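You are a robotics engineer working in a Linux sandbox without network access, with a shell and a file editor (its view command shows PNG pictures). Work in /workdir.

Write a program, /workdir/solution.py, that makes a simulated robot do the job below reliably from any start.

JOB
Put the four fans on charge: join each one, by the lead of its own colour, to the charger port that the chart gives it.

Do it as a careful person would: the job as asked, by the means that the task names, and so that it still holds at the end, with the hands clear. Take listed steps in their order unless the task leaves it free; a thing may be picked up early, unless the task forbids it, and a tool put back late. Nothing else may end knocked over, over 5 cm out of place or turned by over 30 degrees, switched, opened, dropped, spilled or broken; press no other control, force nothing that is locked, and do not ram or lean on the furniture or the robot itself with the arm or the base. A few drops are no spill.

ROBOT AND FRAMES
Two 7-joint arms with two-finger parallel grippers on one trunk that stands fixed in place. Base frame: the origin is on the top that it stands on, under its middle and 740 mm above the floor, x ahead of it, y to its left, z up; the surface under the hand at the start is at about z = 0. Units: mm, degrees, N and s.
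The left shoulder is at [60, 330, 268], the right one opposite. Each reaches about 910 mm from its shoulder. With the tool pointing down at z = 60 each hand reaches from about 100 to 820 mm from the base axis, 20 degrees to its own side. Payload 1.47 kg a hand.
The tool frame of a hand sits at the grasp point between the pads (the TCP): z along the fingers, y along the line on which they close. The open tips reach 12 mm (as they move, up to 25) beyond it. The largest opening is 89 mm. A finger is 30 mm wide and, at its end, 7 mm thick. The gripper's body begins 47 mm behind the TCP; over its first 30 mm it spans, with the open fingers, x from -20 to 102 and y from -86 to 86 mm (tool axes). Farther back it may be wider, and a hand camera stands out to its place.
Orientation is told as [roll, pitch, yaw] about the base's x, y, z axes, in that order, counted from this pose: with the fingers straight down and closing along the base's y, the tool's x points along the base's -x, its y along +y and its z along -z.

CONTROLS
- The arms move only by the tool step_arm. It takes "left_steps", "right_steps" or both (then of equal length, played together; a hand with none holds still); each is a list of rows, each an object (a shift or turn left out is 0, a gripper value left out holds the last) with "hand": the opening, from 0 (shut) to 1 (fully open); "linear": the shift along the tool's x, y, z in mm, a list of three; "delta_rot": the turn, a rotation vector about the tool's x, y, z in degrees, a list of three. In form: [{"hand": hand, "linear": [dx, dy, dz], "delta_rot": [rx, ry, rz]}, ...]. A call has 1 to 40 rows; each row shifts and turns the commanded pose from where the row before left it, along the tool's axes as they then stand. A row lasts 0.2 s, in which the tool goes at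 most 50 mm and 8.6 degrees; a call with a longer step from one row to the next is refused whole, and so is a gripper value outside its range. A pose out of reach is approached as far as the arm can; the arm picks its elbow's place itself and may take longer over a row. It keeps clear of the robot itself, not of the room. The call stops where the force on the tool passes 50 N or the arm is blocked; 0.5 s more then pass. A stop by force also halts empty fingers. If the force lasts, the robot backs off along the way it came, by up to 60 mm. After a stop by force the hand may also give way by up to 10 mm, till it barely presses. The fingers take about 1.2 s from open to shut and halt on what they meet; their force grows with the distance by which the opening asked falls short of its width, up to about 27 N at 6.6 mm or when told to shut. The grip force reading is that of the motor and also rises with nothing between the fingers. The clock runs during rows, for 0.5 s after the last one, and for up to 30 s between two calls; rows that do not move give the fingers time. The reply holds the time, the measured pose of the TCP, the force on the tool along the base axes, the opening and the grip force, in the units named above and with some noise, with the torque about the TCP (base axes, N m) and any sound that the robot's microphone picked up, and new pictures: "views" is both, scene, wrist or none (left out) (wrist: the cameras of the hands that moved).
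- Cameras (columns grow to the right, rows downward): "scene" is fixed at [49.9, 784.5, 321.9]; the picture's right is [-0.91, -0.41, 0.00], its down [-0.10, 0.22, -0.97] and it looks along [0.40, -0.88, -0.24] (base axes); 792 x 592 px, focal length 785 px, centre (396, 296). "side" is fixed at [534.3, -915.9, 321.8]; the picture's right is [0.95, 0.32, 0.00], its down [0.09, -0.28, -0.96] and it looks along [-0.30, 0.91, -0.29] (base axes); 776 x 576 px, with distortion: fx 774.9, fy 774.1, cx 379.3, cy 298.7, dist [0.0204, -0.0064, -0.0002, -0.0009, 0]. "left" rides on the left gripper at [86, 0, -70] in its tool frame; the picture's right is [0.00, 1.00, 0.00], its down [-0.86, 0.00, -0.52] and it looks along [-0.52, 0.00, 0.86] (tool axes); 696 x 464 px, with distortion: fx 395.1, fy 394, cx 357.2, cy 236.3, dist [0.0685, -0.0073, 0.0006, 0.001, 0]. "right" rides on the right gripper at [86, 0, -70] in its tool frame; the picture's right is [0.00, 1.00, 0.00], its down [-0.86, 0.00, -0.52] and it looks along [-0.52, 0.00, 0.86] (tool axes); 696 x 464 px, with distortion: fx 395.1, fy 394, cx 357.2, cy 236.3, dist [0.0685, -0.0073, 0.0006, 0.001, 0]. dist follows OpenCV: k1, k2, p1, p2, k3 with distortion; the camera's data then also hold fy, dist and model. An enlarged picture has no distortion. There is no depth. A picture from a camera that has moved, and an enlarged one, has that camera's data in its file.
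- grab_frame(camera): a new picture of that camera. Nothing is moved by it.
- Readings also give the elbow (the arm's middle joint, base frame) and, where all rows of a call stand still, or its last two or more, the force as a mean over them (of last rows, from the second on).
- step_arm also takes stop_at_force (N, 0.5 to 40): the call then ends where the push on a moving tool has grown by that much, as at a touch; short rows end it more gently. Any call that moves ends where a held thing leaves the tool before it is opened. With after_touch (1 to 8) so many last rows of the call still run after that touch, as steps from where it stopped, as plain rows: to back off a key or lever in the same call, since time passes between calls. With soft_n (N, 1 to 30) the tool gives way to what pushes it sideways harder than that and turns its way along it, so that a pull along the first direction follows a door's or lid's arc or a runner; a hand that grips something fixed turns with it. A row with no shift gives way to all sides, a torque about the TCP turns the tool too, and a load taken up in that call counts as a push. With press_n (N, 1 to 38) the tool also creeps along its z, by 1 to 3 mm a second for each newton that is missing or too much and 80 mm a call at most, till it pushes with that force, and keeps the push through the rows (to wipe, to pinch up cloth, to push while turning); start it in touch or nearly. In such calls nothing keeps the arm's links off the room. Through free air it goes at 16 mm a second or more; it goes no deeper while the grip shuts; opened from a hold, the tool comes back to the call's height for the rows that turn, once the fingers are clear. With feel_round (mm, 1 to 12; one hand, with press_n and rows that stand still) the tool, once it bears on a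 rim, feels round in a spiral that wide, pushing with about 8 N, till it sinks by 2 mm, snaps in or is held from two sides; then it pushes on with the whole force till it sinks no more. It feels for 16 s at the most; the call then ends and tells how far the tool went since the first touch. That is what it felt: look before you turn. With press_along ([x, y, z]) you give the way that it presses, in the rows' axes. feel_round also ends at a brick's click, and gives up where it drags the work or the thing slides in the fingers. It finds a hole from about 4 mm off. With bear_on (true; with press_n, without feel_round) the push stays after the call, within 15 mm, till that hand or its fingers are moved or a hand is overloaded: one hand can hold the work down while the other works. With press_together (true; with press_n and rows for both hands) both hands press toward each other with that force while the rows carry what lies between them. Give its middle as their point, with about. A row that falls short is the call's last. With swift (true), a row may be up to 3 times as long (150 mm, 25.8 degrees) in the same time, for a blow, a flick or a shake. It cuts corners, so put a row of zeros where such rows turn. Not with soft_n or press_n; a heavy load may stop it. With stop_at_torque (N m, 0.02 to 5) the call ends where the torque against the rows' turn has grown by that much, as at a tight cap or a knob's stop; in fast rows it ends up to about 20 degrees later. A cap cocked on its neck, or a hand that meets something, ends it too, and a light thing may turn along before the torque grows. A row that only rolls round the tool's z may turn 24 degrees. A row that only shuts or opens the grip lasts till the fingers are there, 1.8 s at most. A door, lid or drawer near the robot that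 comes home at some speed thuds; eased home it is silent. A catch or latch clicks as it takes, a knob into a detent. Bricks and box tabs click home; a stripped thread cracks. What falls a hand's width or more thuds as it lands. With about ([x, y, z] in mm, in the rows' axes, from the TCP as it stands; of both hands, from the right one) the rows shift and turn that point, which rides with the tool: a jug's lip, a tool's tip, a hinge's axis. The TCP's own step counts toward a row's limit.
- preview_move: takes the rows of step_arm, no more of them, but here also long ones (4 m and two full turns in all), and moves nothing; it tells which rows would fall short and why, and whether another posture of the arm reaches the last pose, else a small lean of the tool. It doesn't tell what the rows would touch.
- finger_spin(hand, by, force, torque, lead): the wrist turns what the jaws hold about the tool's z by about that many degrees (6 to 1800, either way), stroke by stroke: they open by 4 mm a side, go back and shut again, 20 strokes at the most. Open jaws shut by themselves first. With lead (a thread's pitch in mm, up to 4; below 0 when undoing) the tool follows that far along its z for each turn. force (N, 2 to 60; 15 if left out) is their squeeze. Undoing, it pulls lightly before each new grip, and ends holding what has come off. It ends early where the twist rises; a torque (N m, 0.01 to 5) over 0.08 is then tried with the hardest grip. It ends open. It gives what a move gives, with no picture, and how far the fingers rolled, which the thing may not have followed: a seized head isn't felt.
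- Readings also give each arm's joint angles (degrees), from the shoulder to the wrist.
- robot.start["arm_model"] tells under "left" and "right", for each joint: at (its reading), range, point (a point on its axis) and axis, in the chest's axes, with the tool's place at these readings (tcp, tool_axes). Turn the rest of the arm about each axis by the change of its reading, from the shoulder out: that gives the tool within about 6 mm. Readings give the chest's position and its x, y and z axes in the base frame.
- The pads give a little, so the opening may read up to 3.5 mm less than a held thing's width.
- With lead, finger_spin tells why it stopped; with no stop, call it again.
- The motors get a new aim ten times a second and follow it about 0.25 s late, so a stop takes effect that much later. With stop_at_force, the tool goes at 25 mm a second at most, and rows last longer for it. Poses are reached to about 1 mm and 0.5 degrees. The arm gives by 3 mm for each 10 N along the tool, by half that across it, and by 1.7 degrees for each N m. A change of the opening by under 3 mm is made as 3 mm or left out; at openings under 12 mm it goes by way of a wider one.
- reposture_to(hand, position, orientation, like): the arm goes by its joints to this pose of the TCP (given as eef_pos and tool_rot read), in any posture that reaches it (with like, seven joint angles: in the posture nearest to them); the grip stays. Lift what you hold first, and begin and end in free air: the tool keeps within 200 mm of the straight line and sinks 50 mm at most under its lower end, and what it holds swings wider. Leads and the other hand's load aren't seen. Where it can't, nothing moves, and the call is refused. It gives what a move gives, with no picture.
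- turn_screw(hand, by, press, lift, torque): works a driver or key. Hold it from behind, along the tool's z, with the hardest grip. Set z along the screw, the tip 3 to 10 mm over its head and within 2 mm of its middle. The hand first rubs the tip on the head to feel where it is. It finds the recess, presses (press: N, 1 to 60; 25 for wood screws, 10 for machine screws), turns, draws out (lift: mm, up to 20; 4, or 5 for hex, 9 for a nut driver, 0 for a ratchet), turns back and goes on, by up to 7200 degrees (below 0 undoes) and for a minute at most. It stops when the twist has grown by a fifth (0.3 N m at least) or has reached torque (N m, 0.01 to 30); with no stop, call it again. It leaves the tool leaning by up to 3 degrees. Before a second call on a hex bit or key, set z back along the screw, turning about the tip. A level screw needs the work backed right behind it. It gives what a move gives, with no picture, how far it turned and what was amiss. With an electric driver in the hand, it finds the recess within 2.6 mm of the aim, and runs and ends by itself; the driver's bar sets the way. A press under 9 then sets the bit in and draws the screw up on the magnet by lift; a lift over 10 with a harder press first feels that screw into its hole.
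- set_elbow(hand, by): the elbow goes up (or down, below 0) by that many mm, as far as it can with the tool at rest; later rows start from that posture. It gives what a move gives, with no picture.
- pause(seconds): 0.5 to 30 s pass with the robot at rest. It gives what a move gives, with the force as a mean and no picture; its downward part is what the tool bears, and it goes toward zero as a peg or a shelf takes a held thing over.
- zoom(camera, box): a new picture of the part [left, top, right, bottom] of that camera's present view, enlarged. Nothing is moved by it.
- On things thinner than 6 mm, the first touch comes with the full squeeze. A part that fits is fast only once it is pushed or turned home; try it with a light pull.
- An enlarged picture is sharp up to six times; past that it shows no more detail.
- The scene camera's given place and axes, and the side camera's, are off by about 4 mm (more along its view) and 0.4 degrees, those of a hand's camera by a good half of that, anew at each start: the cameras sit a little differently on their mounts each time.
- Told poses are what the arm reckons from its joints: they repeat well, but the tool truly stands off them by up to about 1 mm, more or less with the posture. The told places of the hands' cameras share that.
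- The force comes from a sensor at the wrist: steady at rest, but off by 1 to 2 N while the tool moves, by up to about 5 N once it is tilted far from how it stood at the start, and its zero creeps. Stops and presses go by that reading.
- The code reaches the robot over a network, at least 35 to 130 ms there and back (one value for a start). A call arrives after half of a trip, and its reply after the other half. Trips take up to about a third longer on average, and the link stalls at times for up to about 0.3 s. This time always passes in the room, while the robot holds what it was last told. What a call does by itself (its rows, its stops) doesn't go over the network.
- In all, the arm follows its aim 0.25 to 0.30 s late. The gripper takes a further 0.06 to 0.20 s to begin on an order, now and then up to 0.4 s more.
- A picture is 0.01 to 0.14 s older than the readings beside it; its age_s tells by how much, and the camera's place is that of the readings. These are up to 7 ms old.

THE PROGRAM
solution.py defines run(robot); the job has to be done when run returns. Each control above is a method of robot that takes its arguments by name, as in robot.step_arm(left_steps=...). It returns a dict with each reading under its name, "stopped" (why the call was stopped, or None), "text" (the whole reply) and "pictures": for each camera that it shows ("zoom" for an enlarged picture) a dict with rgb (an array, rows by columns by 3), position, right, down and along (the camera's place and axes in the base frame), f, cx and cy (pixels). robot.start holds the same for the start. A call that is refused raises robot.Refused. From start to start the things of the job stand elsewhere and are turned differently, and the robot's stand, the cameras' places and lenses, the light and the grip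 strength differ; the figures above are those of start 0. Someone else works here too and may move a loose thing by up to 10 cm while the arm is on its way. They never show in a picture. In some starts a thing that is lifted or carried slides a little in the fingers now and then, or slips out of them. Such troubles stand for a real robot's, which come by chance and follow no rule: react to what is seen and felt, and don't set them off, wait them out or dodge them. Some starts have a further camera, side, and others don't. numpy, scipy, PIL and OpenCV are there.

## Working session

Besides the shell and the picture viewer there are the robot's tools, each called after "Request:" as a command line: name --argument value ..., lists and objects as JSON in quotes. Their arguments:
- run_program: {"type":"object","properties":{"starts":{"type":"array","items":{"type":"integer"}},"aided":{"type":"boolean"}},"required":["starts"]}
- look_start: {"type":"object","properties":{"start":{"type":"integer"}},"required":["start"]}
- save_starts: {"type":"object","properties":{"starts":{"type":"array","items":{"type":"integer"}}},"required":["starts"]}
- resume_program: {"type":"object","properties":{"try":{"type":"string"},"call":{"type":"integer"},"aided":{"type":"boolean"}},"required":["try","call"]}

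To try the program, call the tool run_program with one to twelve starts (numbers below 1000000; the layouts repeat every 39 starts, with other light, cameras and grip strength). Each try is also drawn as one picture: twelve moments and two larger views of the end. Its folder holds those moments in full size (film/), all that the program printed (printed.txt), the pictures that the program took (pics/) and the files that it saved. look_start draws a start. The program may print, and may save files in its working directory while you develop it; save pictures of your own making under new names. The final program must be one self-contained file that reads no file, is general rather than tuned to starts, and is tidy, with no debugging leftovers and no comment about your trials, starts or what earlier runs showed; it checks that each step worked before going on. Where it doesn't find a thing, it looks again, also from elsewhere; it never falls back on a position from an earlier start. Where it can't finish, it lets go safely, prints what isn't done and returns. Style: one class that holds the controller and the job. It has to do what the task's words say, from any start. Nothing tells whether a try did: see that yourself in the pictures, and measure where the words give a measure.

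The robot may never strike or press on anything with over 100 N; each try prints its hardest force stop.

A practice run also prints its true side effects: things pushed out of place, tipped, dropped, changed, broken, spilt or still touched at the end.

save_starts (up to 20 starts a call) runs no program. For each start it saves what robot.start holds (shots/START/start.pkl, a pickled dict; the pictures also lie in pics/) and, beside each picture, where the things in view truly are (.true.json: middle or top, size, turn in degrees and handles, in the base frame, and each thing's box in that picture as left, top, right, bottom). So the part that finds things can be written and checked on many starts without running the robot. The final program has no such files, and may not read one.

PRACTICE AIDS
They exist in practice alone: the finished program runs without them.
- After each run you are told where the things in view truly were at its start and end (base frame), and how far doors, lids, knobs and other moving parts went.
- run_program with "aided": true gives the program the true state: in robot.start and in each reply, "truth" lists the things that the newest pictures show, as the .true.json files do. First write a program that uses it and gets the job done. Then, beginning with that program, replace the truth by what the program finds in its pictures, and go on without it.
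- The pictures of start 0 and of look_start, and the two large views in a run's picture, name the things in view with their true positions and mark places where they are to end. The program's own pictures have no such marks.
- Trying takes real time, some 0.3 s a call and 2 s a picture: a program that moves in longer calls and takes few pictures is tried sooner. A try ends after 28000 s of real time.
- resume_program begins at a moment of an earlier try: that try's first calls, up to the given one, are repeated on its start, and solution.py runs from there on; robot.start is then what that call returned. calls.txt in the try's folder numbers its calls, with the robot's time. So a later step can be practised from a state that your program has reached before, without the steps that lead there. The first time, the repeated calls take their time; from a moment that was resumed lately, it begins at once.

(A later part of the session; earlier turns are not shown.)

```bash
cd /workdir && cat src/c_move.py
```

```text
# ---------------------------------------------------------------------------------------------
# Grips and obstacles

def grip_at(tilt, height, behind):
    """The tool's pose in the frame of a lying thing of this height, pinched with this slant.

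    The fingers' lower corner stays just off the bench, so far behind the thing's front face.
    """
    sin, cos = np.sin(tilt), np.cos(tilt)
    axes = frame([sin, 0, cos], [cos, 0, -sin])
    corner = np.array([-behind, 0, 1.0 - height / 2])
    return Record(place=corner + axes @ [FINGER_HALF_WIDTH, 0, -FINGER_TIP], axes=axes, tilt=tilt)


def seating_grips(plug):
    """Grips that leave the front of the plug free for its socket; the best first."""
    return [grip_at(tilt, plug.height, 2 * FINGER_HALF_WIDTH * np.sin(tilt) + 1.8) for tilt in SEATING_TILTS]


def carrying_grips(thing):
    """Grips from either end of a thing that only has to be laid elsewhere; the best first."""
    about_face = Record(place=np.array([-BODY_LENGTH, 0, 0]), axes=upright(np.pi))
    grips = [grip_at(tilt, thing.height, BODY_LENGTH / 2 + FINGER_HALF_WIDTH * np.sin(tilt) ** 4)
             for tilt in CARRYING_TILTS]
    return [either for grip in grips for either in (grip, compose(about_face, grip))]


def seated_tools(socket, held):
    """The two poses of the tool in which the held plug is home in the socket."""
    face = socket.axes[:, 0 if held.flat else 1]
    return [compose(Record(place=socket.place, axes=frame(-UP, way * face)), inverted(held)) for way in (1, -1)]


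def raised(pose, height):
    return changed(pose, place=pose.place + UP * height)


def shifted(pose, along_its_axes):
    return changed(pose, place=pose.place + pose.axes @ along_its_axes)


def other_hand(hand):
    return HANDS[hand == "left"]


def hand_near(point):
    return HANDS[int(point[1] < 0)]


def other_end(key):
    colour, kind = key
    return colour, "small" if kind == "large" else "large"


def joined(postures):
    """Several pairs of postures and their costs as one."""
    return [np.concatenate(part) for part in zip(*postures)]


def furniture_solids(fans, ports, chart):
    """The fans on their tray, the charger, and the chart with all that lies behind it."""
    def standing(thing, x, half, top, rounding=0.0):
        middle = (thing.place + thing.axes[:, 0] * x) * [1, 1, 0]
        return prism(middle, [*half, top], thing.axes, rounding)

    solids = []
    for fan in fans:
        solids += [standing(fan, 9, (107, 62), 10), standing(fan, -33, (53, HANDLE_HALF_WIDTH), FAN_TOP),
                   standing(fan, -40, (12, 32), 30)]
        solids += [standing(fan, 58.5, (0, 0), top, radius) for radius, top in ((46, 42), (36, 48), (28, 52))]
    charger = changed(ports[0], place=np.mean([port.place for port in ports], 0))
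    solids += [standing(charger, -PORT_OFFSET, CHARGER_HALF, CHARGER_TOP), standing(charger, -PORT_OFFSET, (12, 143), 6)]
    axes = chart_axes(chart.heading)
    solids += [prism(chart.foot + axes @ [0, -CHART_LENGTH / 2, 150], [CHART_HALF_WIDTH, CHART_LENGTH / 2, 150], axes),
               standing(Record(place=chart.foot, axes=upright(chart.heading)), 330, (100, 2000), 2000)]
    return solids


# ---------------------------------------------------------------------------------------------
# The controller and the job

class Setback(Exception):
    """A step did not work."""


class Awkward(Setback):
    """A thing can't be taken where it lies."""


import time  # DEBUG
def log(*things):  # DEBUG
    np.set_printoptions(precision=2, suppress=True, linewidth=200)  # DEBUG
    with open("log.txt", "a") as file:  # DEBUG
        print(*[round(float(t), 2) if isinstance(t, (float, np.floating)) else t for t in things], file=file)  # DEBUG
class FanCharging:
    """The robot's controls, the planning of its moves, and the job.

    A key is a plug's colour and kind; it also names the socket that the plug belongs in.
    """

    def __init__(self, robot):
        self.robot = robot
        self.state = robot.start
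        self.calls = 0  # DEBUG
        self.truth = {}  # DEBUG
        chest, chest_axes = np.array(self.state["chest position"]), np.array(self.state["chest axes"])
        self.chain = {h: arm_chain(self.state["arm_model"][h], chest, chest_axes) for h in HANDS}
        self.lens = {h: self.in_tool(h, as_view(self.state["pictures"][h])) for h in HANDS}
        self.mount = {h: Record(place=np.zeros(3), axes=np.eye(3)) for h in HANDS}
        self.gains = {h: np.ones(3, np.float32) for h in HANDS}
        self.solids = robot_solids(self.chain.values())
        self.solids += [prism(picture["position"], [40, 40, 40])
                        for name, picture in self.state["pictures"].items() if name not in HANDS]
        self.keep_out = [prism(chain.points[0] * [1, 1, 0], [0, 0, chain.points[0][2]], rounding=COLUMN_KEEP_OUT)
                         for chain in self.chain.values()]
        self.furniture = [prism([550, 0, 0], [400, 450, 210]), prism([730, 0, 0], [250, 450, 290]),
                          prism([830, 0, 0], [200, 2000, 2000])]
        self.random = np.random.default_rng(0)
        self.fans, self.ports, self.chart, self.sockets = {}, None, None, {}
        self.seated = set()
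        self.last_seen = {}
        self.mishaps = []
        self.depth_error = dict.fromkeys(HANDS, 0.0)
        self.other_leads = np.empty((0, 3))
        self.held = None
        self.popped = False

    # -----------------------------------------------------------------------------------------
    # Readings and controls

    def act(self, control, **arguments):
        """Works a control, and notices if a plug is pulled out or lost meanwhile."""
        self.state = getattr(self.robot, control)(**arguments)
        self.calls += 1  # DEBUG
        if self.state["time"] > 1100: raise TimeoutError  # DEBUG
        heard = [line for line in self.state["text"].split("\n") if "heard" in line]  # DEBUG
        if heard or self.state["stopped"]: log("      #", self.calls, control, heard, str(self.state["stopped"])[:150])  # DEBUG
        self.popped |= self.heard("pop")
        held = self.held
        if held and ("left the tool" in str(self.state["stopped"]) or self.opening(held.hand) < held.across - 2.5):
            log("   LOST", self.pose(held.hand).place, self.opening(held.hand))  # DEBUG
            self.held, self.last_seen[held.key] = None, self.pose(held.hand).place
            self.set_opening(held.hand, held.across + 12)
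            self.lift(held.hand, 30)
            raise Setback("it slipped out of the fingers")

    def heard(self, sound):
        return any("heard" in line and sound in line for line in self.state["text"].splitlines())

    def pose(self, hand):
        angles = Rotation.from_euler("xyz", self.state[f"{hand}_tool_rot"], degrees=True)
        return Record(place=np.array(self.state[f"{hand}_eef_pos"]), axes=angles.as_matrix() @ FINGERS_DOWN)

    def joints(self, hand):
        return np.radians(self.state[f"{hand}_joint angles"])

    def force(self, hand):
        return np.array(self.state[f"{hand}_force"])

    def opening(self, hand):
        return self.state[f"{hand}_grip_width"]

    def in_tool(self, hand, pose):
        return compose(inverted(self.pose(hand)), pose)

    def distance(self, hand, pose):
        return np.linalg.norm(self.pose(hand).place - pose.place)

    def set_opening(self, hand, width):
        self.act("step_arm", **{f"{hand}_steps": [{"hand": float(np.clip(width / FULL_OPENING, 0, 1))}]})

    def trace(self, hand, poses, **options):
        """Moves the tool through the poses, a row for each; tells whether it was stopped."""
        rows = [{"linear": ((after.place - before.place) @ before.axes).tolist(),
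                 "delta_rot": np.degrees(turn_between(before.axes, after.axes)).tolist()}
                for before, after in zip([self.pose(hand)] + poses, poses)]
        for first in range(0, len(rows), 40):
            self.act("step_arm", **{f"{hand}_steps": rows[first:first + 40]}, **options)
            if self.state["stopped"]:
                return True
        return False

    def glide(self, hand, goal, step=30.0, still=0, **options):
        """Moves the tool along a straight line, then rests some rows; tells whether it was stopped."""
        now = self.pose(hand)
        twist = turn_between(now.axes, goal.axes)
        count = int(max(self.distance(hand, goal) / step, np.linalg.norm(twist) / 0.12)) + 1
        poses = [Record(place=now.place + share * (goal.place - now.place), axes=now.axes @ turn(share * twist))
                 for share in np.arange(1, count + 1) / count]
        return self.trace(hand, poses + [goal] * still, **options)

    def settle(self, hand, goal):
        """Moves the tool to the pose, and corrects what it is off sideways."""
        for _ in range(3):
            self.glide(hand, goal, step=8, still=2)
            if np.linalg.norm((self.pose(hand).place - goal.place)[:2]) < 0.35:
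                break

    def lift(self, hand, height, step=30.0):
        self.glide(hand, raised(self.pose(hand), height), step)

    def rest(self):
        self.act("pause", seconds=0.5)

    def corrected(self, hand, reply, name):
        """The reply's picture as a view, with its true colours and its camera's true place."""
        view = as_view(reply["pictures"][name])
        self.calls += 1  # DEBUG
        log("      pic", self.calls, hand)  # DEBUG
        self.truth = {t["name"]: t for t in (reply.get("truth") or [])}  # DEBUG
        true = compose(view, self.mount[hand])
        return changed(view, rgb=view.rgb * self.gains[hand], place=true.place, axes=true.axes)

    def picture(self, hand):
        return self.corrected(hand, self.robot.grab_frame(camera=hand), hand)

    def close_up(self, hand, point, radius):
        """An enlarged picture of what lies within the radius of the point."""
        camera = compose(self.pose(hand), self.lens[hand])
        size = np.array(camera.rgb.shape[1::-1])
        half = size * np.clip(radius / pixel_size(camera, point) / size[1], 1 / 12, 1 / 2)
        middle = np.clip(project(camera, point), half, size - half)
        box = np.round(np.concatenate([middle - half, middle + half])).astype(int).tolist()
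        return self.corrected(hand, self.robot.zoom(camera=hand, box=box), "zoom")

    # -----------------------------------------------------------------------------------------
    # Planning and making free moves

    def obstacles(self):
        """Everything that stands on the bench, with the plugs that are already in their sockets."""
        standing = [prism(self.sockets[key].place + UP * 22, [5, 9, 22], self.sockets[key].axes)
                    for key in self.seated]
        return self.solids + self.furniture + standing

    def anchor(self, key):
        """Where the other end of the plug's lead is plugged in, or None."""
        return self.sockets[other_end(key)].place if other_end(key) in self.seated else None

    def hand_room(self, place, axes, opening):
        """How far a hand in each of these poses stays from the obstacles."""
        spheres = hand_spheres(opening)
        middles = place[..., None, :] + spheres[:, :3] @ axes.swapaxes(-1, -2)
        return (distance_to(self.obstacles() + self.keep_out, middles) - spheres[:, 3]).min(-1)

    def covering(self, hand, joints, opening):
        """The middles and radii of the spheres that cover the hand, then the arm, in these postures."""
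        tcp, tool, points, _ = forward(self.chain[hand], joints)
        spheres = hand_spheres(opening)
        links, link_radii = arm_spheres(points)
        middles = np.concatenate([tcp[..., None, :] + spheres[:, :3] @ tool.swapaxes(-1, -2), links], -2)
        return middles, np.concatenate([spheres[:, 3], link_radii])

    def clearance(self, hand, joints, opening, alone=False):
        """How far the arm stays from everything else in each posture; alone: the other arm aside."""
        middles, radii = self.covering(hand, joints, opening)
        points = forward(self.chain[hand], joints)[2]
        of_hand = np.arange(len(radii)) < len(hand_spheres(opening))
        gaps = [distance_to(self.obstacles(), middles) - radii, middles[..., 2] - radii,
                distance_to(self.keep_out, middles[..., of_hand, :]) - radii[of_hand]]
        for share in (0.35, 0.7):
            upper_arm = points[..., 1, None, :] * (1 - share) + points[..., 2, None, :] * share
            gaps.append(np.linalg.norm(middles[..., of_hand, :] - upper_arm, axis=-1) - radii[of_hand] - 50)
        if not alone:
            other = other_hand(hand)
            theirs, their_radii = self.covering(other, self.joints(other), self.opening(other))
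            big, their_big = radii > 12, their_radii > 12
            apart = np.linalg.norm(middles[..., big, None, :] - theirs[their_big], axis=-1)
            gaps.append((apart - radii[big, None] - their_radii[their_big] - 20).min(-1))
        return np.concatenate(gaps, -1).min(-1)

    def postures(self, hand, pose, opening, drop=0.0, alone=False):
        """Postures that hold the pose, and the same pose lower by drop; with how awkward each is."""
        chain, position, tool = self.chain[hand], pose.place, pose.axes
        if self.hand_room(position - UP * drop, tool, opening) < 0:
            return np.empty((0, 7)), np.empty(0)
        seeds = self.random.uniform(np.radians([-40, -80, -110, 70, -80, 30, -180]),
                                    np.radians([150, 70, 50, 160, 80, 130, 180]), (48, 7))
        joints, arrived = inverse(chain, np.vstack([seeds, self.joints(hand)]), position, tool)
        joints = joints[arrived]
        joints[:, 6] = (joints[:, 6] + np.pi) % (2 * np.pi) - np.pi
        cost, lower = np.zeros(len(joints)), joints
        for depth in sorted({0.0, drop / 2, drop}):
            if not len(joints):
                break
            lower, arrived = inverse(chain, lower, position - UP * depth, tool)
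            gap, margin = self.clearance(hand, lower, opening, alone), joint_margin(chain, lower)
            cost = np.maximum(cost, 8 * np.maximum(0.3 - margin, 0) + 8 * np.maximum(lower[:, 3] - 2.75, 0)
                              + 4 * np.maximum(0.6 - lower[:, 5], 0))
            fit = arrived & (gap > 0) & (margin > 0.07) & (lower[:, 3] < 2.97) & (lower[:, 5] > 0.15)
            joints, lower, cost = joints[fit], lower[fit], cost[fit]
        return joints, cost + 0.25 * np.linalg.norm(joints[:, :6] - EASY_POSTURE, axis=1)

    def in_straight_reach(self, hand, goals):
        """For each pose, whether the hand gets there along a straight line without hitting anything."""
        chain, now, opening = self.chain[hand], self.pose(hand), self.opening(hand)
        shifts = np.array([goal.place - now.place for goal in goals])
        twists = np.array([turn_between(now.axes, goal.axes) for goal in goals])
        joints, fit = np.tile(self.joints(hand), (len(goals), 1)), np.ones(len(goals), bool)
        least = min(0.0, self.clearance(hand, joints[0], opening) - 0.5)
        for share in np.linspace(0, 1, 13)[1:]:
            joints, arrived = inverse(chain, joints, now.place + share * shifts, now.axes @ turn(share * twists), 8)
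            fit &= (arrived & (self.clearance(hand, joints, opening) > least)
                    & (joint_margin(chain, joints) > 0.03) & (joints[:, 3] < 2.97))
        return fit

    @staticmethod
    def effort(start, goal):
        """What a move between postures costs."""
        return 0.25 * np.linalg.norm(goal - start, axis=-1)

    def route(self, hand, start, goal, opening, alone=False):
        """Postures to pass through so that the TCP goes over an arch, or straight, and hits nothing.

        A held lead whose other end is plugged in is left slack on the way.
        """
        chain = self.chain[hand]
        anchor = self.anchor(self.held.key) if self.held and self.held.hand == hand else None
        ends = forward(chain, np.stack([start, goal]))[0]
        count = int(max(np.abs(goal - start).max() / 0.12, np.linalg.norm(ends[1] - ends[0]) / 20, 4)) + 1
        share = np.linspace(0, 1, count)[:, None]
        least = min(0.0, self.clearance(hand, start, opening, alone) - 0.5)
        for lift in (60, 130, 0) if ends[:, 2].min() < 240 and count > 5 else (0, 60, 130):
            line = ends[0] + share * (ends[1] - ends[0]) + UP * lift * np.minimum(1, 4 * np.minimum(share, 1 - share))
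            if anchor is not None:
                stretch = np.linalg.norm(line - anchor, axis=1)
                if stretch.max() > max(SLACK_REACH, stretch[0] + 10, stretch[-1] + 10):
                    continue
            path, arrived = inverse(chain, start + share * (goal - start), line)
            if not (arrived.all() and np.abs(np.diff(path, axis=0)).max() < 0.4 and path[1:, 3].max() < 3.0
                    and joint_margin(chain, path[1:]).min() > 0.01
                    and self.clearance(hand, path, opening, alone).min() > least):
                continue
            stops, at = [], 0
            while at < count - 1:
                for to in range(count - 1, at, -1):
                    cut = np.linspace(path[at], path[to], to - at + 1)
                    stray = forward(chain, cut)[0] - line[at:to + 1]
                    if (np.abs(stray).max() < 35 and stray[:, 2].min() > -10 - lift / 4
                            and self.clearance(hand, cut, opening, alone).min() > least):
                        break
                stops.append(path[to])
                at = to
            return stops
        return None

    def follow(self, hand, stops):
        """Goes through the postures, by rows where the arm refuses; tells whether it came to the last."""
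        for joints in stops:
            count = int(np.abs(joints - self.joints(hand)) @ [20, 20, 14, 14, 8, 8, 8]) + 3
            tcp, tool, _, _ = forward(self.chain[hand], np.linspace(self.joints(hand), joints, count))
            poses = [Record(place=place, axes=axes) for place, axes in zip(tcp[1:], tool[1:])]
            angles = Rotation.from_matrix(tool[-1] @ FINGERS_DOWN).as_euler("xyz", degrees=True)
            try:
                self.act("reposture_to", hand=hand, position=tcp[-1].tolist(), orientation=angles.tolist(),
                         like=np.degrees(joints).tolist())
            except self.robot.Refused:
                import sys; log("   refused", hand, tcp[-1].round(), np.degrees(joints).round(), str(sys.exc_info()[1])[:200])  # DEBUG
                self.trace(hand, poses)
            log("      at", self.calls, hand, self.state["time"], tcp[-1].round(), np.degrees(joints).round(), np.abs(np.degrees(self.joints(hand) - joints)).max().round(), self.force(hand))  # DEBUG
            if self.state["stopped"] or self.distance(hand, poses[-1]) > 8:
                log("   astray", self.distance(hand, poses[-1]), self.state["text"][:300].replace("\n", " "))  # DEBUG
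                return False
        return True

    def travel(self, hand, goals, costs):
        """Takes the hand to the best of these postures that it can get to, an empty one if need be by its home."""
        for by_home in (False, True):
            if by_home and not (len(goals) and self.held is None and self.go_home(hand)):
                break
            if self.go_straight(hand, goals, costs):
                return True
        return False

    def go_straight(self, hand, goals, costs):
        """Takes the hand to the best of these postures that has a route from where it is."""
        ranked = goals[np.argsort(costs + self.effort(self.joints(hand), goals))[:16]]
        routes = (self.route(hand, self.joints(hand), goal, self.opening(hand)) for goal in ranked)
        return any(self.follow(hand, stops) for stops in islice(filter(None, routes), 3))

    def go_home(self, hand):
        """Takes the hand out of the way, up at its own side."""
        home = Record(place=np.array([300.0, SIDE[hand] * 500, 350]), axes=FINGERS_DOWN)
        if self.distance(hand, home) < 10:
            return True
        for rise in (0, 60, 60):
            if rise:
                self.lift(hand, rise)
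            turned = [changed(home, axes=upright(angle) @ home.axes) for angle in np.radians([0, 90, 180, 270])]
            if self.go_straight(hand, *joined(self.postures(hand, pose, FULL_OPENING) for pose in turned)):
                return True
        return False

    def look_at(self, hand, point, distance, headings=(0.0,), slant=0.0):
        """Brings the hand's camera to face the point from above; gives its picture, or None.

        A heading is the way from the camera towards the fingers; slant tips the view that way.
        """
        self.go_home(other_hand(hand))
        found = []
        for heading in headings:
            along = level(heading) * np.sin(slant) - UP * np.cos(slant)
            camera = Record(place=point - distance * along, axes=frame(np.cross(UP, level(heading)), along))
            found.append(self.postures(hand, compose(camera, inverted(self.lens[hand])), FULL_OPENING + 20))
        if not self.travel(hand, *joined(found)):
            return None
        self.rest()
        return self.picture(hand)
```

```bash
cd /workdir && cat src/d_job.py | head -270
```

```text
    # -----------------------------------------------------------------------------------------
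    # Getting to know the bench

    def calibrate(self, hand):
        """Finds the camera's colour cast and its true place on the hand."""
        images = [self.lens[hand].rgb]
        for x, y in ((330, 400), (250, 480), (330, 250)):
            view = self.look_at(hand, np.array([x, SIDE[hand] * y, 0.0]), 450)
            if view is None:
                continue
            images.append(view.rgb)
            told = changed(self.in_tool(hand, view), rgb=np.max(images, 0))
            lens = fitted_lens(told)
            if lens is not None:
                self.lens[hand], self.mount[hand] = lens, compose(inverted(told), lens)
                self.gains[hand] = white_balance(images)
                log("mount", hand, self.mount[hand].place, np.degrees(turn_between(np.eye(3), self.mount[hand].axes)), self.gains[hand])  # DEBUG
                return
        raise Setback(f"the {hand} camera's place could not be checked")

    def survey(self, colours, charger):
        """Finds the fans of these colours and, if asked, the charger; so it knows each plug's socket."""
        colours = list(colours)
        for x, y in ((440, 90), (440, -90), (330, 90), (330, -90), (500, 220), (500, -220), (380, 280), (380, -280)):
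            view = self.look_at(hand_near((x, y)), np.array([x, y, 0.0]), 500, slant=np.radians(20))
            if view is None:
                continue
            if charger and (ports := find_ports(view)):
                self.ports, charger = ports, False
            found = {colour: fan for colour in colours if (fan := find_fan(view, colour))}
            self.fans.update(found)
            colours = [colour for colour in colours if colour not in found]
            log("survey", x, y, self.ports and self.ports[0].place, {c: (f.place, np.degrees(heading_of(f.axes[:, 0])).round(1)) for c, f in found.items()})  # DEBUG
            if not colours and not charger:
                break
        else:
            raise Setback("the charger and the four fans were not all found")
        self.chart = self.chart or self.find_chart()
        for colour, fan in self.fans.items():
            self.sockets[colour, "small"] = fan
            self.sockets[colour, "large"] = changed(self.ports[self.chart.ports[colour] - 1], colour=colour)
        self.furniture = furniture_solids(self.fans.values(), self.ports, self.chart)

    def find_chart(self):
        """Reads the chart that stands behind the fans."""
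        middle = np.mean([fan.place for fan in self.fans.values()], 0) * [1, 1, 0]
        heading = heading_of(sum(fan.axes[:, 0] for fan in self.fans.values()))
        for back, aside, slant in ((135, 0, 58), (135, 90, 50), (135, -90, 50), (220, 0, 58), (135, 0, 40)):
            foot = middle + upright(heading) @ [back, aside, 0]
            view = self.look_at(hand_near(foot), foot - chart_axes(heading)[:, 1] * 190, 440, [heading], np.radians(slant))
            chart = view and read_chart(view, foot, heading)
            log("chart", chart)  # DEBUG
            if chart:
                return chart
        raise Setback("the chart could not be read")

    def loose_plugs(self, view, key, middle, half):
        """The plugs of the key's colour that lie in plain view on the bench."""
        kinds = [kind for colour, kind in (key, other_end(key)) if (colour, kind) not in self.seated]
        return [plug for plug in find_plugs(view, key[0], kinds, middle, half)
                if distance_to(self.obstacles(), at_height(view, body_middle(plug), np.arange(5.0, 80, 8)[:, None])).min() > 1]

    def search(self, key):
        """Looks over the bench from one place after another until it sees the plug; or None."""
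        colour, kind = key
        side = np.sign(self.fans[colour].place[1] - np.mean([fan.place[1] for fan in self.fans.values()]))
        spots = [(x, y * sign) for sign in (side, -side)
                 for x, y in ((330, 330), (190, 170), (190, 480), (520, 400), (330, 90))]
        if key in self.last_seen:
            x, y, _ = self.last_seen[key]
            spots[:0] = [(max(x + ahead, 190), y + aside) for ahead, aside in ((60, 0), (120, 90), (120, -90))]
        doubtful = []
        for x, y in spots:
            view = self.look_at(hand_near((x, y)), np.array([x, y, 0.0]), 400, np.radians([0, 25, -25]), np.radians(8))
            if view is None:
                continue
            plugs = self.loose_plugs(view, key, seen_middle(view, 0), (380, 400))
            for plug in plugs: log("   seen", plug.colour, plug.kind, plug.flat, plug.place, np.degrees(heading_of(plug.axes[:, 0])), plug.all)  # DEBUG
            others = [plug for plug in plugs if plug.kind != kind and plug.support > 0.75]
            if others:
                self.last_seen[other_end(key)] = others[0].place
            told_apart = others or other_end(key) in self.seated
            plug = max((plug for plug in plugs if plug.kind == kind and (plug.flat or told_apart)),
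                       key=lambda plug: plug.support, default=None)
            if plug and (plug.support > 0.75 or any(np.linalg.norm(plug.place - place) < 6 for place in doubtful)):
                self.last_seen[key] = plug.place
                self.other_leads = other_lead_points(view, colour)
                return plug
            doubtful += [plug.place] if plug else []
        return None

    def pieces_of_lead(self, key):
        """Places where the plug's lead can be pinched, near the plug and away from other leads."""
        end = self.last_seen.setdefault(key, self.sockets[key].place)
        middle = np.array([max(end[0] + 80, 200), end[1], 0.0])
        views = [self.look_at(hand_near(end), middle + shift, 400, np.radians([0, 25, -25]), np.radians(8))
                 for shift in ([0, 0, 0], [80, 0, 0], [30, 100 * SIDE[other_hand(hand_near(end))], 0])]
        views = [view for view in views if view]
        points = lead_points(views, key[0], middle, self.fans[key[0]]) if len(views) > 1 else []
        if len(points) < 20:
            return []
        self.other_leads = other_lead_points(views[0], key[0])
        pieces = [piece for piece in cord_pieces(points, end) if 20 < piece.along < 260 and not self.went_wrong(piece)]
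        log("   pieces", len(points), end, [(body_middle(p).round(), round(p.along), round(np.degrees(heading_of(p.axes[:, 0])))) for p in pieces])  # DEBUG
        return sorted(pieces, key=lambda piece: abs(piece.along - 45) + 12 * max(14 - self.apart_from_leads(body_middle(piece)), 0))

    def apart_from_leads(self, points):
        return cKDTree(self.other_leads[:, :2]).query(points[..., :2])[0]

    def went_wrong(self, thing):
        """Whether an earlier attempt at a thing in this place came to nothing."""
        return any(np.linalg.norm(body_middle(thing) - place) < 8 for place in self.mishaps)

    # -----------------------------------------------------------------------------------------
    # Picking up and laying down

    def seat_postures(self, hand, socket, held, alone=False):
        """Postures from which the held plug can go straight down into the socket."""
        return joined(self.postures(hand, raised(tool, SOCKET_HOVER), held.across + 9, SOCKET_HOVER, alone)
                      for tool in seated_tools(socket, held))

    def pick_plans(self, thing, socket):
        """Hands, grips and postures that pick the thing and can take it to the socket, if any; best first."""
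        options = []
        for hand in HANDS:
            for rank, grip in enumerate(seating_grips(thing) if socket else carrying_grips(thing)):
                picks, costs = self.postures(hand, raised(compose(thing, grip), PICK_HOVER),
                                             thing.across + 8, PICK_HOVER, alone=True)
                costs += (0.25 if socket else 0.1) * rank + max(0, -SIDE[hand] * thing.place[1]) / 200
                onward = [None] * len(picks)
                if socket and len(picks):
                    seats, seat_costs = self.seat_postures(hand, socket, changed(thing, **vars(inverted(grip))), True)
                    if not len(seats):
                        continue
                    further = seat_costs + self.effort(picks[:, None], seats)
                    costs, onward = costs + further.min(1), seats[further.argmin(1)]
                options += [(costs[i], hand, grip, picks[i], onward[i]) for i in np.argsort(costs)[:6]]
        for cost, hand, grip, pick, seat in sorted(options, key=lambda option: option[0])[:40]:
            if seat is None or self.route(hand, pick, seat, thing.across, alone=True):
                log("   plan", hand, np.degrees(grip.tilt), cost, np.degrees(pick).round(), seat is not None and np.degrees(seat).round())  # DEBUG
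                yield hand, grip, pick

    def look_again(self, hand, key, plug):
        """The plug as it lies now, seen from close by."""
        self.rest()
        view = self.close_up(hand, body_middle(plug), 36)
        fits = [fit_lying(view, plug)] + self.loose_plugs(view, key, body_middle(plug), (50, 50))
        seen = fit_askew(view, max((fit for fit in fits if fit.kind == plug.kind), key=lambda fit: fit.support))
        log("   close", seen.kind, seen.flat, seen.place, np.degrees(heading_of(seen.axes[:, 0])), np.degrees(seen.axes[2, 0]), seen.support)  # DEBUG
        if seen.support < 0.72:
            self.mishaps.append(body_middle(plug))
            raise Setback("it did not lie where it had been seen")
        self.last_seen[key] = seen.place
        return seen

    def hover_over(self, key, thing, socket):
        """Brings a hand over the thing; tells the hand, its grip, and the thing as it lies now."""
        for _ in range(3):
            for hand, grip, posture in islice(self.pick_plans(thing, socket), 6):
                self.go_home(other_hand(hand))
                self.set_opening(hand, thing.across + 18)
                if self.travel(hand, posture[None], np.zeros(1)):
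                    break
            else:
                raise Awkward("no hand can take it where it lies")
            planned, thing = thing, thing if thing.along else self.look_again(hand, key, thing)
            if (thing.flat == planned.flat and np.linalg.norm(thing.place - planned.place) < 5
                    and thing.axes[:, 0] @ planned.axes[:, 0] > 0.995):
                return hand, grip, thing
        raise Awkward("it did not lie still")

    def straddle(self, hand, grasp, opening):
        """Lowers the open fingers until they touch; tells how far they stay above the grasp."""
        self.set_opening(hand, opening)
        self.settle(hand, raised(grasp, 18))
        if not self.glide(hand, raised(grasp, 5), step=4, stop_at_force=6):
            self.glide(hand, raised(grasp, -5), step=1, stop_at_force=4)
        miss = self.pose(hand).place - grasp.place
        log("   touch", miss, self.force(hand))  # DEBUG
        return miss[2] if np.linalg.norm(miss[:2]) < 3 else np.inf

    def make_room(self, hand):
        """Spreads the fingers while they bear on whatever lies beside a plug, and so drags it away."""
        now = self.pose(hand)
        widths = [width for width in self.opening(hand) + np.arange(4, 40, 4)
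                  if self.hand_room(now.place, now.axes, width) > 0]
        if widths and self.state["stopped"]:
            self.act("step_arm", **{f"{hand}_steps": [{"hand": width / FULL_OPENING, "linear": [0, 0, 0]} for width in widths]},
                     press_n=4, press_along=(-UP @ now.axes).tolist())
        log("   spread", self.pose(hand).place - now.place, self.opening(hand), self.force(hand))  # DEBUG

    def take(self, key, thing, socket=None):
        """Pinches a plug or a piece of its lead and lifts it; with a socket, so that it can go in."""
        for allowed in (5.0,) if thing.along else (1.5, 4.0):
            hand, grip, thing = self.hover_over(key, thing, socket)
            hover, posture, grasp = self.pose(hand), self.joints(hand), compose(thing, grip)
            roomy = thing.along and self.hand_room(grasp.place, grasp.axes, 24) > 0
            if self.straddle(hand, grasp, 24 if roomy else thing.across + 8) < allowed:
                break
            self.picture(hand)  # DEBUG
            self.make_room(hand)
            self.glide(hand, hover, step=15)
        else:
            raise Awkward("something lay in the fingers' way")
        self.lift(hand, 1.5)
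        self.set_opening(hand, 0)
        log("   shut", self.pose(hand).place - grasp.place, self.force(hand), self.opening(hand))  # DEBUG
        if not thing.across - 2.3 < self.opening(hand) < thing.across + 1.5:
            self.picture(hand)  # DEBUG
            self.set_opening(hand, thing.across + 10)
            self.glide(hand, hover, step=15)
            raise Awkward("the fingers did not close on it")
        place = self.in_tool(hand, thing).place * [1, 0, 1]
        self.held = changed(thing, key=key, hand=hand, place=place, axes=grip.axes.T, posture=posture)
        self.lift(hand, PICK_HOVER if socket else 22, step=20)

    def check_hold(self):
        """Measures anew how far along and to the side the plug sits in the fingers."""
        hand = self.held.hand
        guess = compose(self.pose(hand), self.held)
        view = self.close_up(hand, body_middle(guess), 28)
        fit = fit_plug(view, guess, [5, 2, 0.05, 0.002, 0.002, 0.005], [6, 3, 1.5, 0.8, 0.6])
        t = self.truth.get(f"{guess.kind} {guess.colour} plug")  # DEBUG
        log("   tight", compose(inverted(guess), fit).place, fit.support, t and (compose(inverted(fit), Record(place=np.array(t["centre"]), axes=np.eye(3))).place, t["tilt"]))  # DEBUG
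        if fit.support > 0.55:
            self.held = self.in_tool(hand, fit)

    def free_spots(self):
        """Where to move the hand so that the plug comes to lie well, with the plug there; the best first.

        A plug that is drawn by its lead trails straight behind the hand.
        """
        held, anchor, now = self.held, self.anchor(self.held.key), self.pose(self.held.hand)
        xs, ys = grid((210, 540), 30)
        middles = np.stack([xs + 340, ys, 0 * xs], -1).reshape(-1, 3)
        spots = []
        for heading in np.radians(np.arange(0, 360, 20)):
            plug = lying_plug(*held.key, held.flat, np.zeros(3), heading)
            tools = [compose(plug, grip) for grip in seating_grips(plug)[::2]]
            room = np.minimum(np.max([self.hand_room(middles + tool.place + UP * 3, tool.axes, 30) for tool in tools], 0),
                              distance_to(self.obstacles(), middles + plug.place) - 20)
            if held.along:
                rest = changed(now, place=-level(heading) * (held.along - BODY_LENGTH / 2))
                trail = (self.last_seen[held.key] - middles) * [1, 1, 0]
                usable = trail @ level(heading) > np.maximum(0.95 * np.linalg.norm(trail, axis=1), 40)
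            else:
                rest = compose(plug, inverted(held))
                usable = self.hand_room(middles + rest.place, rest.axes, held.across + 9) > 0
            places = (middles + rest.place) * [1, 1, 0] + UP * now.place[2]
            natural = level(np.pi)
            if anchor is not None:
                reach = max(SLACK_REACH - held.along, np.linalg.norm(now.place - anchor))
                usable &= np.linalg.norm(places - anchor, axis=1) < reach
                natural = unit((middles - anchor) * [1, 1, 0])
            costs = (np.linalg.norm(places - now.place, axis=1) / 250 - 0.7 * natural @ level(heading)
                     + 0.3 * np.linalg.norm(turn_between(now.axes, rest.axes)) + np.maximum(40 - room, 0) / 25
                     + np.maximum(35 - self.apart_from_leads(middles), 0) / 20 + self.random.uniform(0, 0.3, len(room)))
            spots += [(costs[i], changed(rest, place=places[i]), changed(plug, place=plug.place + middles[i]))
                      for i in np.flatnonzero(usable & (room > 5))]
        spots = [spot[1:] for spot in sorted(spots, key=lambda spot: spot[0])[:400]]
        return list(compress(spots, self.in_straight_reach(held.hand, [tool for tool, _ in spots]))) if spots else []

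    def best_spot(self):
        """The hand's pose and the plug's at the best free spot from which it could go to its socket, or None."""
        spots, unfit = self.free_spots(), []
        for tool, plug in spots:
            if len(unfit) < 14 and not any(np.linalg.norm(plug.place - other.place) < 65
                                           and plug.axes[:, 0] @ other.axes[:, 0] > 0.9 for other in unfit):
                if any(self.pick_plans(plug, self.sockets[self.held.key])):
```

```bash
cd /workdir && cat src/d_job.py | tail -n +271
```

```text
                    return tool, plug
                unfit.append(plug)
        log("   no good spot", len(spots))  # DEBUG
        return spots[0] if spots else None

    def lay_down(self):
        """Moves what is held, low over the bench, to a free spot and lets it go there."""
        held, hand = self.held, self.held.hand
        spot = self.best_spot()
        if spot is None:
            self.lift(hand, 50)
            spot = self.best_spot()
        if spot:
            tool, plug = spot
            log("   lay", plug.place, np.degrees(heading_of(plug.axes[:, 0])), tool.place)  # DEBUG
            self.glide(hand, tool, step=5, stop_at_force=5)
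            self.last_seen[held.key] = plug.place
            log("   laid", self.pose(hand).place - tool.place, self.force(hand))  # DEBUG
        now = self.pose(hand)
        drops = np.arange(0.0, 400, 3)
        blocked = self.hand_room(now.place - np.outer(drops, UP), now.axes, held.across + 9) < 0
        self.glide(hand, raised(now, -min(drops[blocked].min(initial=400), now.place[2])), step=3, stop_at_force=4)
        self.lift(hand, 1.5)
        self.let_go(0, PICK_HOVER)

    def let_go(self, back, up):
        """Opens the fingers, draws them back along themselves and lifts the hand."""
        held, self.held = self.held, None
        self.set_opening(held.hand, held.across + 9)
        withdrawn = shifted(self.pose(held.hand), [0, 0, -back])
        self.glide(held.hand, withdrawn, step=15)
        self.glide(held.hand, raised(withdrawn, up), step=25)

    # -----------------------------------------------------------------------------------------
    # Putting a plug in

    def over(self, socket, height, offset=0.0):
        """The tool's pose that has the held plug so high over its home, turned as it is now.

        The offset lies along the camera's depth.
        """
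        axes, held = self.pose(self.held.hand).axes, shifted(self.held, [0, 0, -offset])
        return raised(max(seated_tools(socket, held), key=lambda tool: np.trace(axes.T @ tool.axes)), height)

    def locate(self, socket):
        """The socket where the lines of sight to its slot meet, or None."""
        hand, sights, found = self.held.hand, [], socket
        for height, aside in ((SOCKET_HOVER, 0), (40, 0), (75, 25), (75, -25)):
            self.glide(hand, shifted(self.over(found, height), [0, aside, 0]), still=2)
            reach = 4 if any(sight.support > 0.85 for sight in sights) else 12
            view = self.close_up(hand, found.place, reach + 12)
            slot = find_slot(view, found, reach)
            log("   slot", slot and (slot.place, np.degrees(heading_of(slot.axes[:, 0])).round(1), slot.contrast.round(2), slot.support.round(2)))  # DEBUG
            if slot:
                sights.append(changed(slot, ray=unit(slot.place - view.place)))
                best = max(sights, key=lambda sight: sight.support)
                sights = [sight for sight in sights if np.linalg.norm(sight.place - best.place) < 3]
                found = changed(slot if slot.support > 0.85 else found, place=meeting_point(sights, socket.place))
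            if sum(sight.support for sight in sights) > 1.65:
                break
        log("   socket", found.place)  # DEBUG
        return found if sights else None

    def brush(self, socket):
        """Sweeps the plug's nose crosswise just over the slot, to clear a lead that lies on it."""
        hand, skim = self.held.hand, self.over(socket, PLUGS[socket.kind].nose + 1.5)
        for way in ([7, 8, 0], [7, -8, 0]):
            start, end = (changed(skim, place=skim.place + sign * socket.axes @ way) for sign in (1, -1))
            self.glide(hand, raised(start, 10))
            if not self.glide(hand, start, step=2, stop_at_force=3):
                self.glide(hand, end, step=3, stop_at_force=4)
            self.lift(hand, 10)

    def feed(self, depth, unloaded):
        """Moves the held plug down by so much while giving way sideways; tells the push on it then."""
        hand, now = self.held.hand, self.pose(self.held.hand)
        give = np.clip(0.2 * (self.force(hand) - unloaded), -0.7, 0.7)
        self.glide(hand, changed(now, place=now.place + [give[0], give[1], -depth]), still=2)
        log("      feed", depth, self.pose(hand).place - self.aim.place, self.force(hand) - unloaded, "SNAP" * self.heard("snap"))  # DEBUG
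        return (self.force(hand) - unloaded)[2]

    def push(self, socket, offset, height):
        """Feels from this height over the rim whether the nose enters, and if so pushes it home.

        A socket yields under the nose and its rim does not. Tells whether the plug snapped in, and
        how high over the rim it first met something.
        """
        hand, rim = self.held.hand, self.over(socket, PLUGS[socket.kind].nose, offset)
        self.aim = self.over(socket, 0)  # DEBUG
        self.settle(hand, raised(rim, height))
        unloaded, pushes, heights, snapped = self.force(hand), [0.0], [height], False
        log("   push", offset, self.pose(hand).place - self.aim.place)  # DEBUG

        def height_at(push):
            return np.interp(push, np.maximum.accumulate(pushes), heights)

        while not snapped and pushes[-1] < SEATING_FORCE and heights[-1] > -15 and len(pushes) < 45:
            firm = max(pushes) > PROBING_FORCE
            if firm and height_at(2.0) - height_at(PROBING_FORCE) < 1.0:
                break
            pushes.append(self.feed(2.0 if firm or heights[-1] > 3 and max(pushes) < 1 else 1.0, unloaded))
            heights.append(self.pose(hand).place[2] - rim.place[2])
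            snapped = self.heard("snap")
        push = pushes[-1]
        for _ in range(20):
            if push < 1.5 and (snapped or self.pose(hand).place[2] > rim.place[2] + max(height_at(2.0), 0) + 1):
                break
            push = self.feed(-np.clip(0.3 * push, 1.0 if snapped else 2.0, 4.0), unloaded)
        log("   pushed", offset, snapped, height_at(2.0), height_at(2.0) - height_at(PROBING_FORCE), max(pushes), heights[-1], self.pose(hand).place - self.aim.place)  # DEBUG
        return snapped, height_at(2.0)

    def seat(self, socket):
        """Feels for the slot around where it was seen; tells whether the plug snapped in."""
        hand, height, brushes = self.held.hand, 6.0, 2
        offsets = [self.depth_error[hand] + probe for probe in PROBES]
        self.glide(hand, self.over(socket, 24, offsets[0]), step=15)
        while offsets:
            snapped, met = self.push(socket, offsets[0], height)
            if snapped:
                found = (self.pose(hand).place - self.over(socket, 0).place) @ compose(self.pose(hand), self.held).axes[:, 2]
                self.depth_error[hand] += 0.6 * np.clip(found - self.depth_error[hand], -2, 2)
                log("   depth", found, self.depth_error)  # DEBUG
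                return True
            if met > 2.2 and brushes:
                self.picture(hand)  # DEBUG
                self.brush(socket)
                brushes -= 1
            else:
                height = max(met, 0) + 2
                offsets.pop(0)
        self.picture(hand)  # DEBUG
        return False

    def insert(self, key):
        """Takes the held plug to its socket, pushes it home and lets go."""
        hand = self.held.hand
        self.check_hold()
        if not self.travel(hand, *self.seat_postures(hand, self.sockets[key], self.held)):
            raise Setback("its socket could not be reached")
        socket = self.locate(self.sockets[key])
        if socket is None:
            self.put_back()
            self.survey([key[0]] if key[1] == "small" else [], charger=key[1] == "large")
            raise Setback("its socket was not where it had been")
        self.check_hold()
        if not self.seat(socket):
            raise Setback("it did not snap in")
        self.sockets[key] = socket
        self.seated.add(key)
        self.let_go(55, 65)

    def put_back(self):
        """Takes the held plug back to where it was picked, and lays it down near there."""
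        hand = self.held.hand
        self.lift(hand, max(170 - self.pose(hand).place[2], 0))
        self.travel(hand, self.held.posture[None], np.zeros(1))
        self.lay_down()

    # -----------------------------------------------------------------------------------------
    # The job

    def bring_out(self, key, plug):
        """Lays a plug that lies awkwardly or out of sight elsewhere, taking it by any grip or by its lead."""
        def things():
            if plug and not self.went_wrong(plug):
                yield plug
            yield from self.pieces_of_lead(key)

        for thing in things():
            self.mishaps.append(body_middle(thing))
            with suppress(Awkward):
                self.take(key, thing)
                return self.lay_down()

    def connect(self, key):
        """Makes one attempt to put the plug into its socket."""
        plug = self.search(key)
        try:
            if plug is None or self.went_wrong(plug):
                raise Awkward("it was not found" if plug is None else "it could not be taken")
            self.take(key, plug, self.sockets[key])
        except Awkward as why:
            log("   awkward", why)  # DEBUG
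            self.bring_out(key, plug)
            raise
        self.insert(key)

    def inspect(self):
        """Looks at the sockets, and counts a plug as loose again if its slot is bare."""
        self.popped = False
        middle = np.mean([socket.place for socket in self.sockets.values()], 0)
        for aside in (60, -60):
            point = middle + [70, aside, 0]
            hand = hand_near(point)
            if self.look_at(hand, point, 420, slant=np.radians(20)) is None:
                continue
            for key in sorted(self.seated):
                view = self.close_up(hand, self.sockets[key].place, 30)
                slot = find_slot(view, self.sockets[key], 4)
                log("   inspect", key, slot and (slot.contrast, slot.support))  # DEBUG
                if slot and slot.support > 0.85:
                    self.seated.remove(key)

    def connect_all(self, setbacks):
        """Joins lead after lead, those of the inner fans first and each at its fan first; a stubborn plug has to wait."""
        middle = np.mean([fan.place for fan in self.fans.values()], 0)
        off_middle = {colour: np.linalg.norm(fan.place - middle) for colour, fan in self.fans.items()}
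        while True:
            keys = [key for key in self.sockets if key not in self.seated and len(setbacks[key]) < MOST_ATTEMPTS]
            if not keys:
                return
            key = min(keys, key=lambda key: (len(setbacks[key]) // 3, off_middle[key[0]], key[1] == "large"))
            log("==", key, self.calls, self.state["time"], time.process_time())  # DEBUG
            try:
                self.connect(key)
                setbacks[key].append("it came out again")
            except Setback as why:
                log("SETBACK", key, why)  # DEBUG
                setbacks[key].append(str(why))
                with suppress(Setback):
                    if self.held:
                        self.put_back()
            if self.popped or len(self.seated) == len(self.sockets):
                self.inspect()

    def run(self):
        setbacks = {(colour, kind): [] for colour in COLOURS for kind in PLUGS}
        try:
            for hand in HANDS:
                self.calibrate(hand)
            self.survey(COLOURS, charger=True)
            self.connect_all(setbacks)
        except Setback as why:
            print(f"Stopped: {why}.")
        except TimeoutError:  # DEBUG
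            return print("TIMEOUT", [(c[0] + k[0], (c, k) in self.seated, [w[:18] for w in r]) for (c, k), r in setbacks.items() if len(r) > 1 or (c, k) not in self.seated])  # DEBUG
        for hand in HANDS:
            self.go_home(hand)
        for (colour, kind), reasons in setbacks.items():
            if (colour, kind) not in self.seated:
                print(f"Not done: the {kind} {colour} plug is not in its socket; {(reasons or ['it was not tried'])[-1]}.")
        if len(self.seated) == len(setbacks):
            print("All four fans are on charge.")
        print([(c[0] + k[0], r[:-1]) for (c, k), r in setbacks.items() if len(r) > 1])  # DEBUG


def run(robot):
    FanCharging(robot).run()
```

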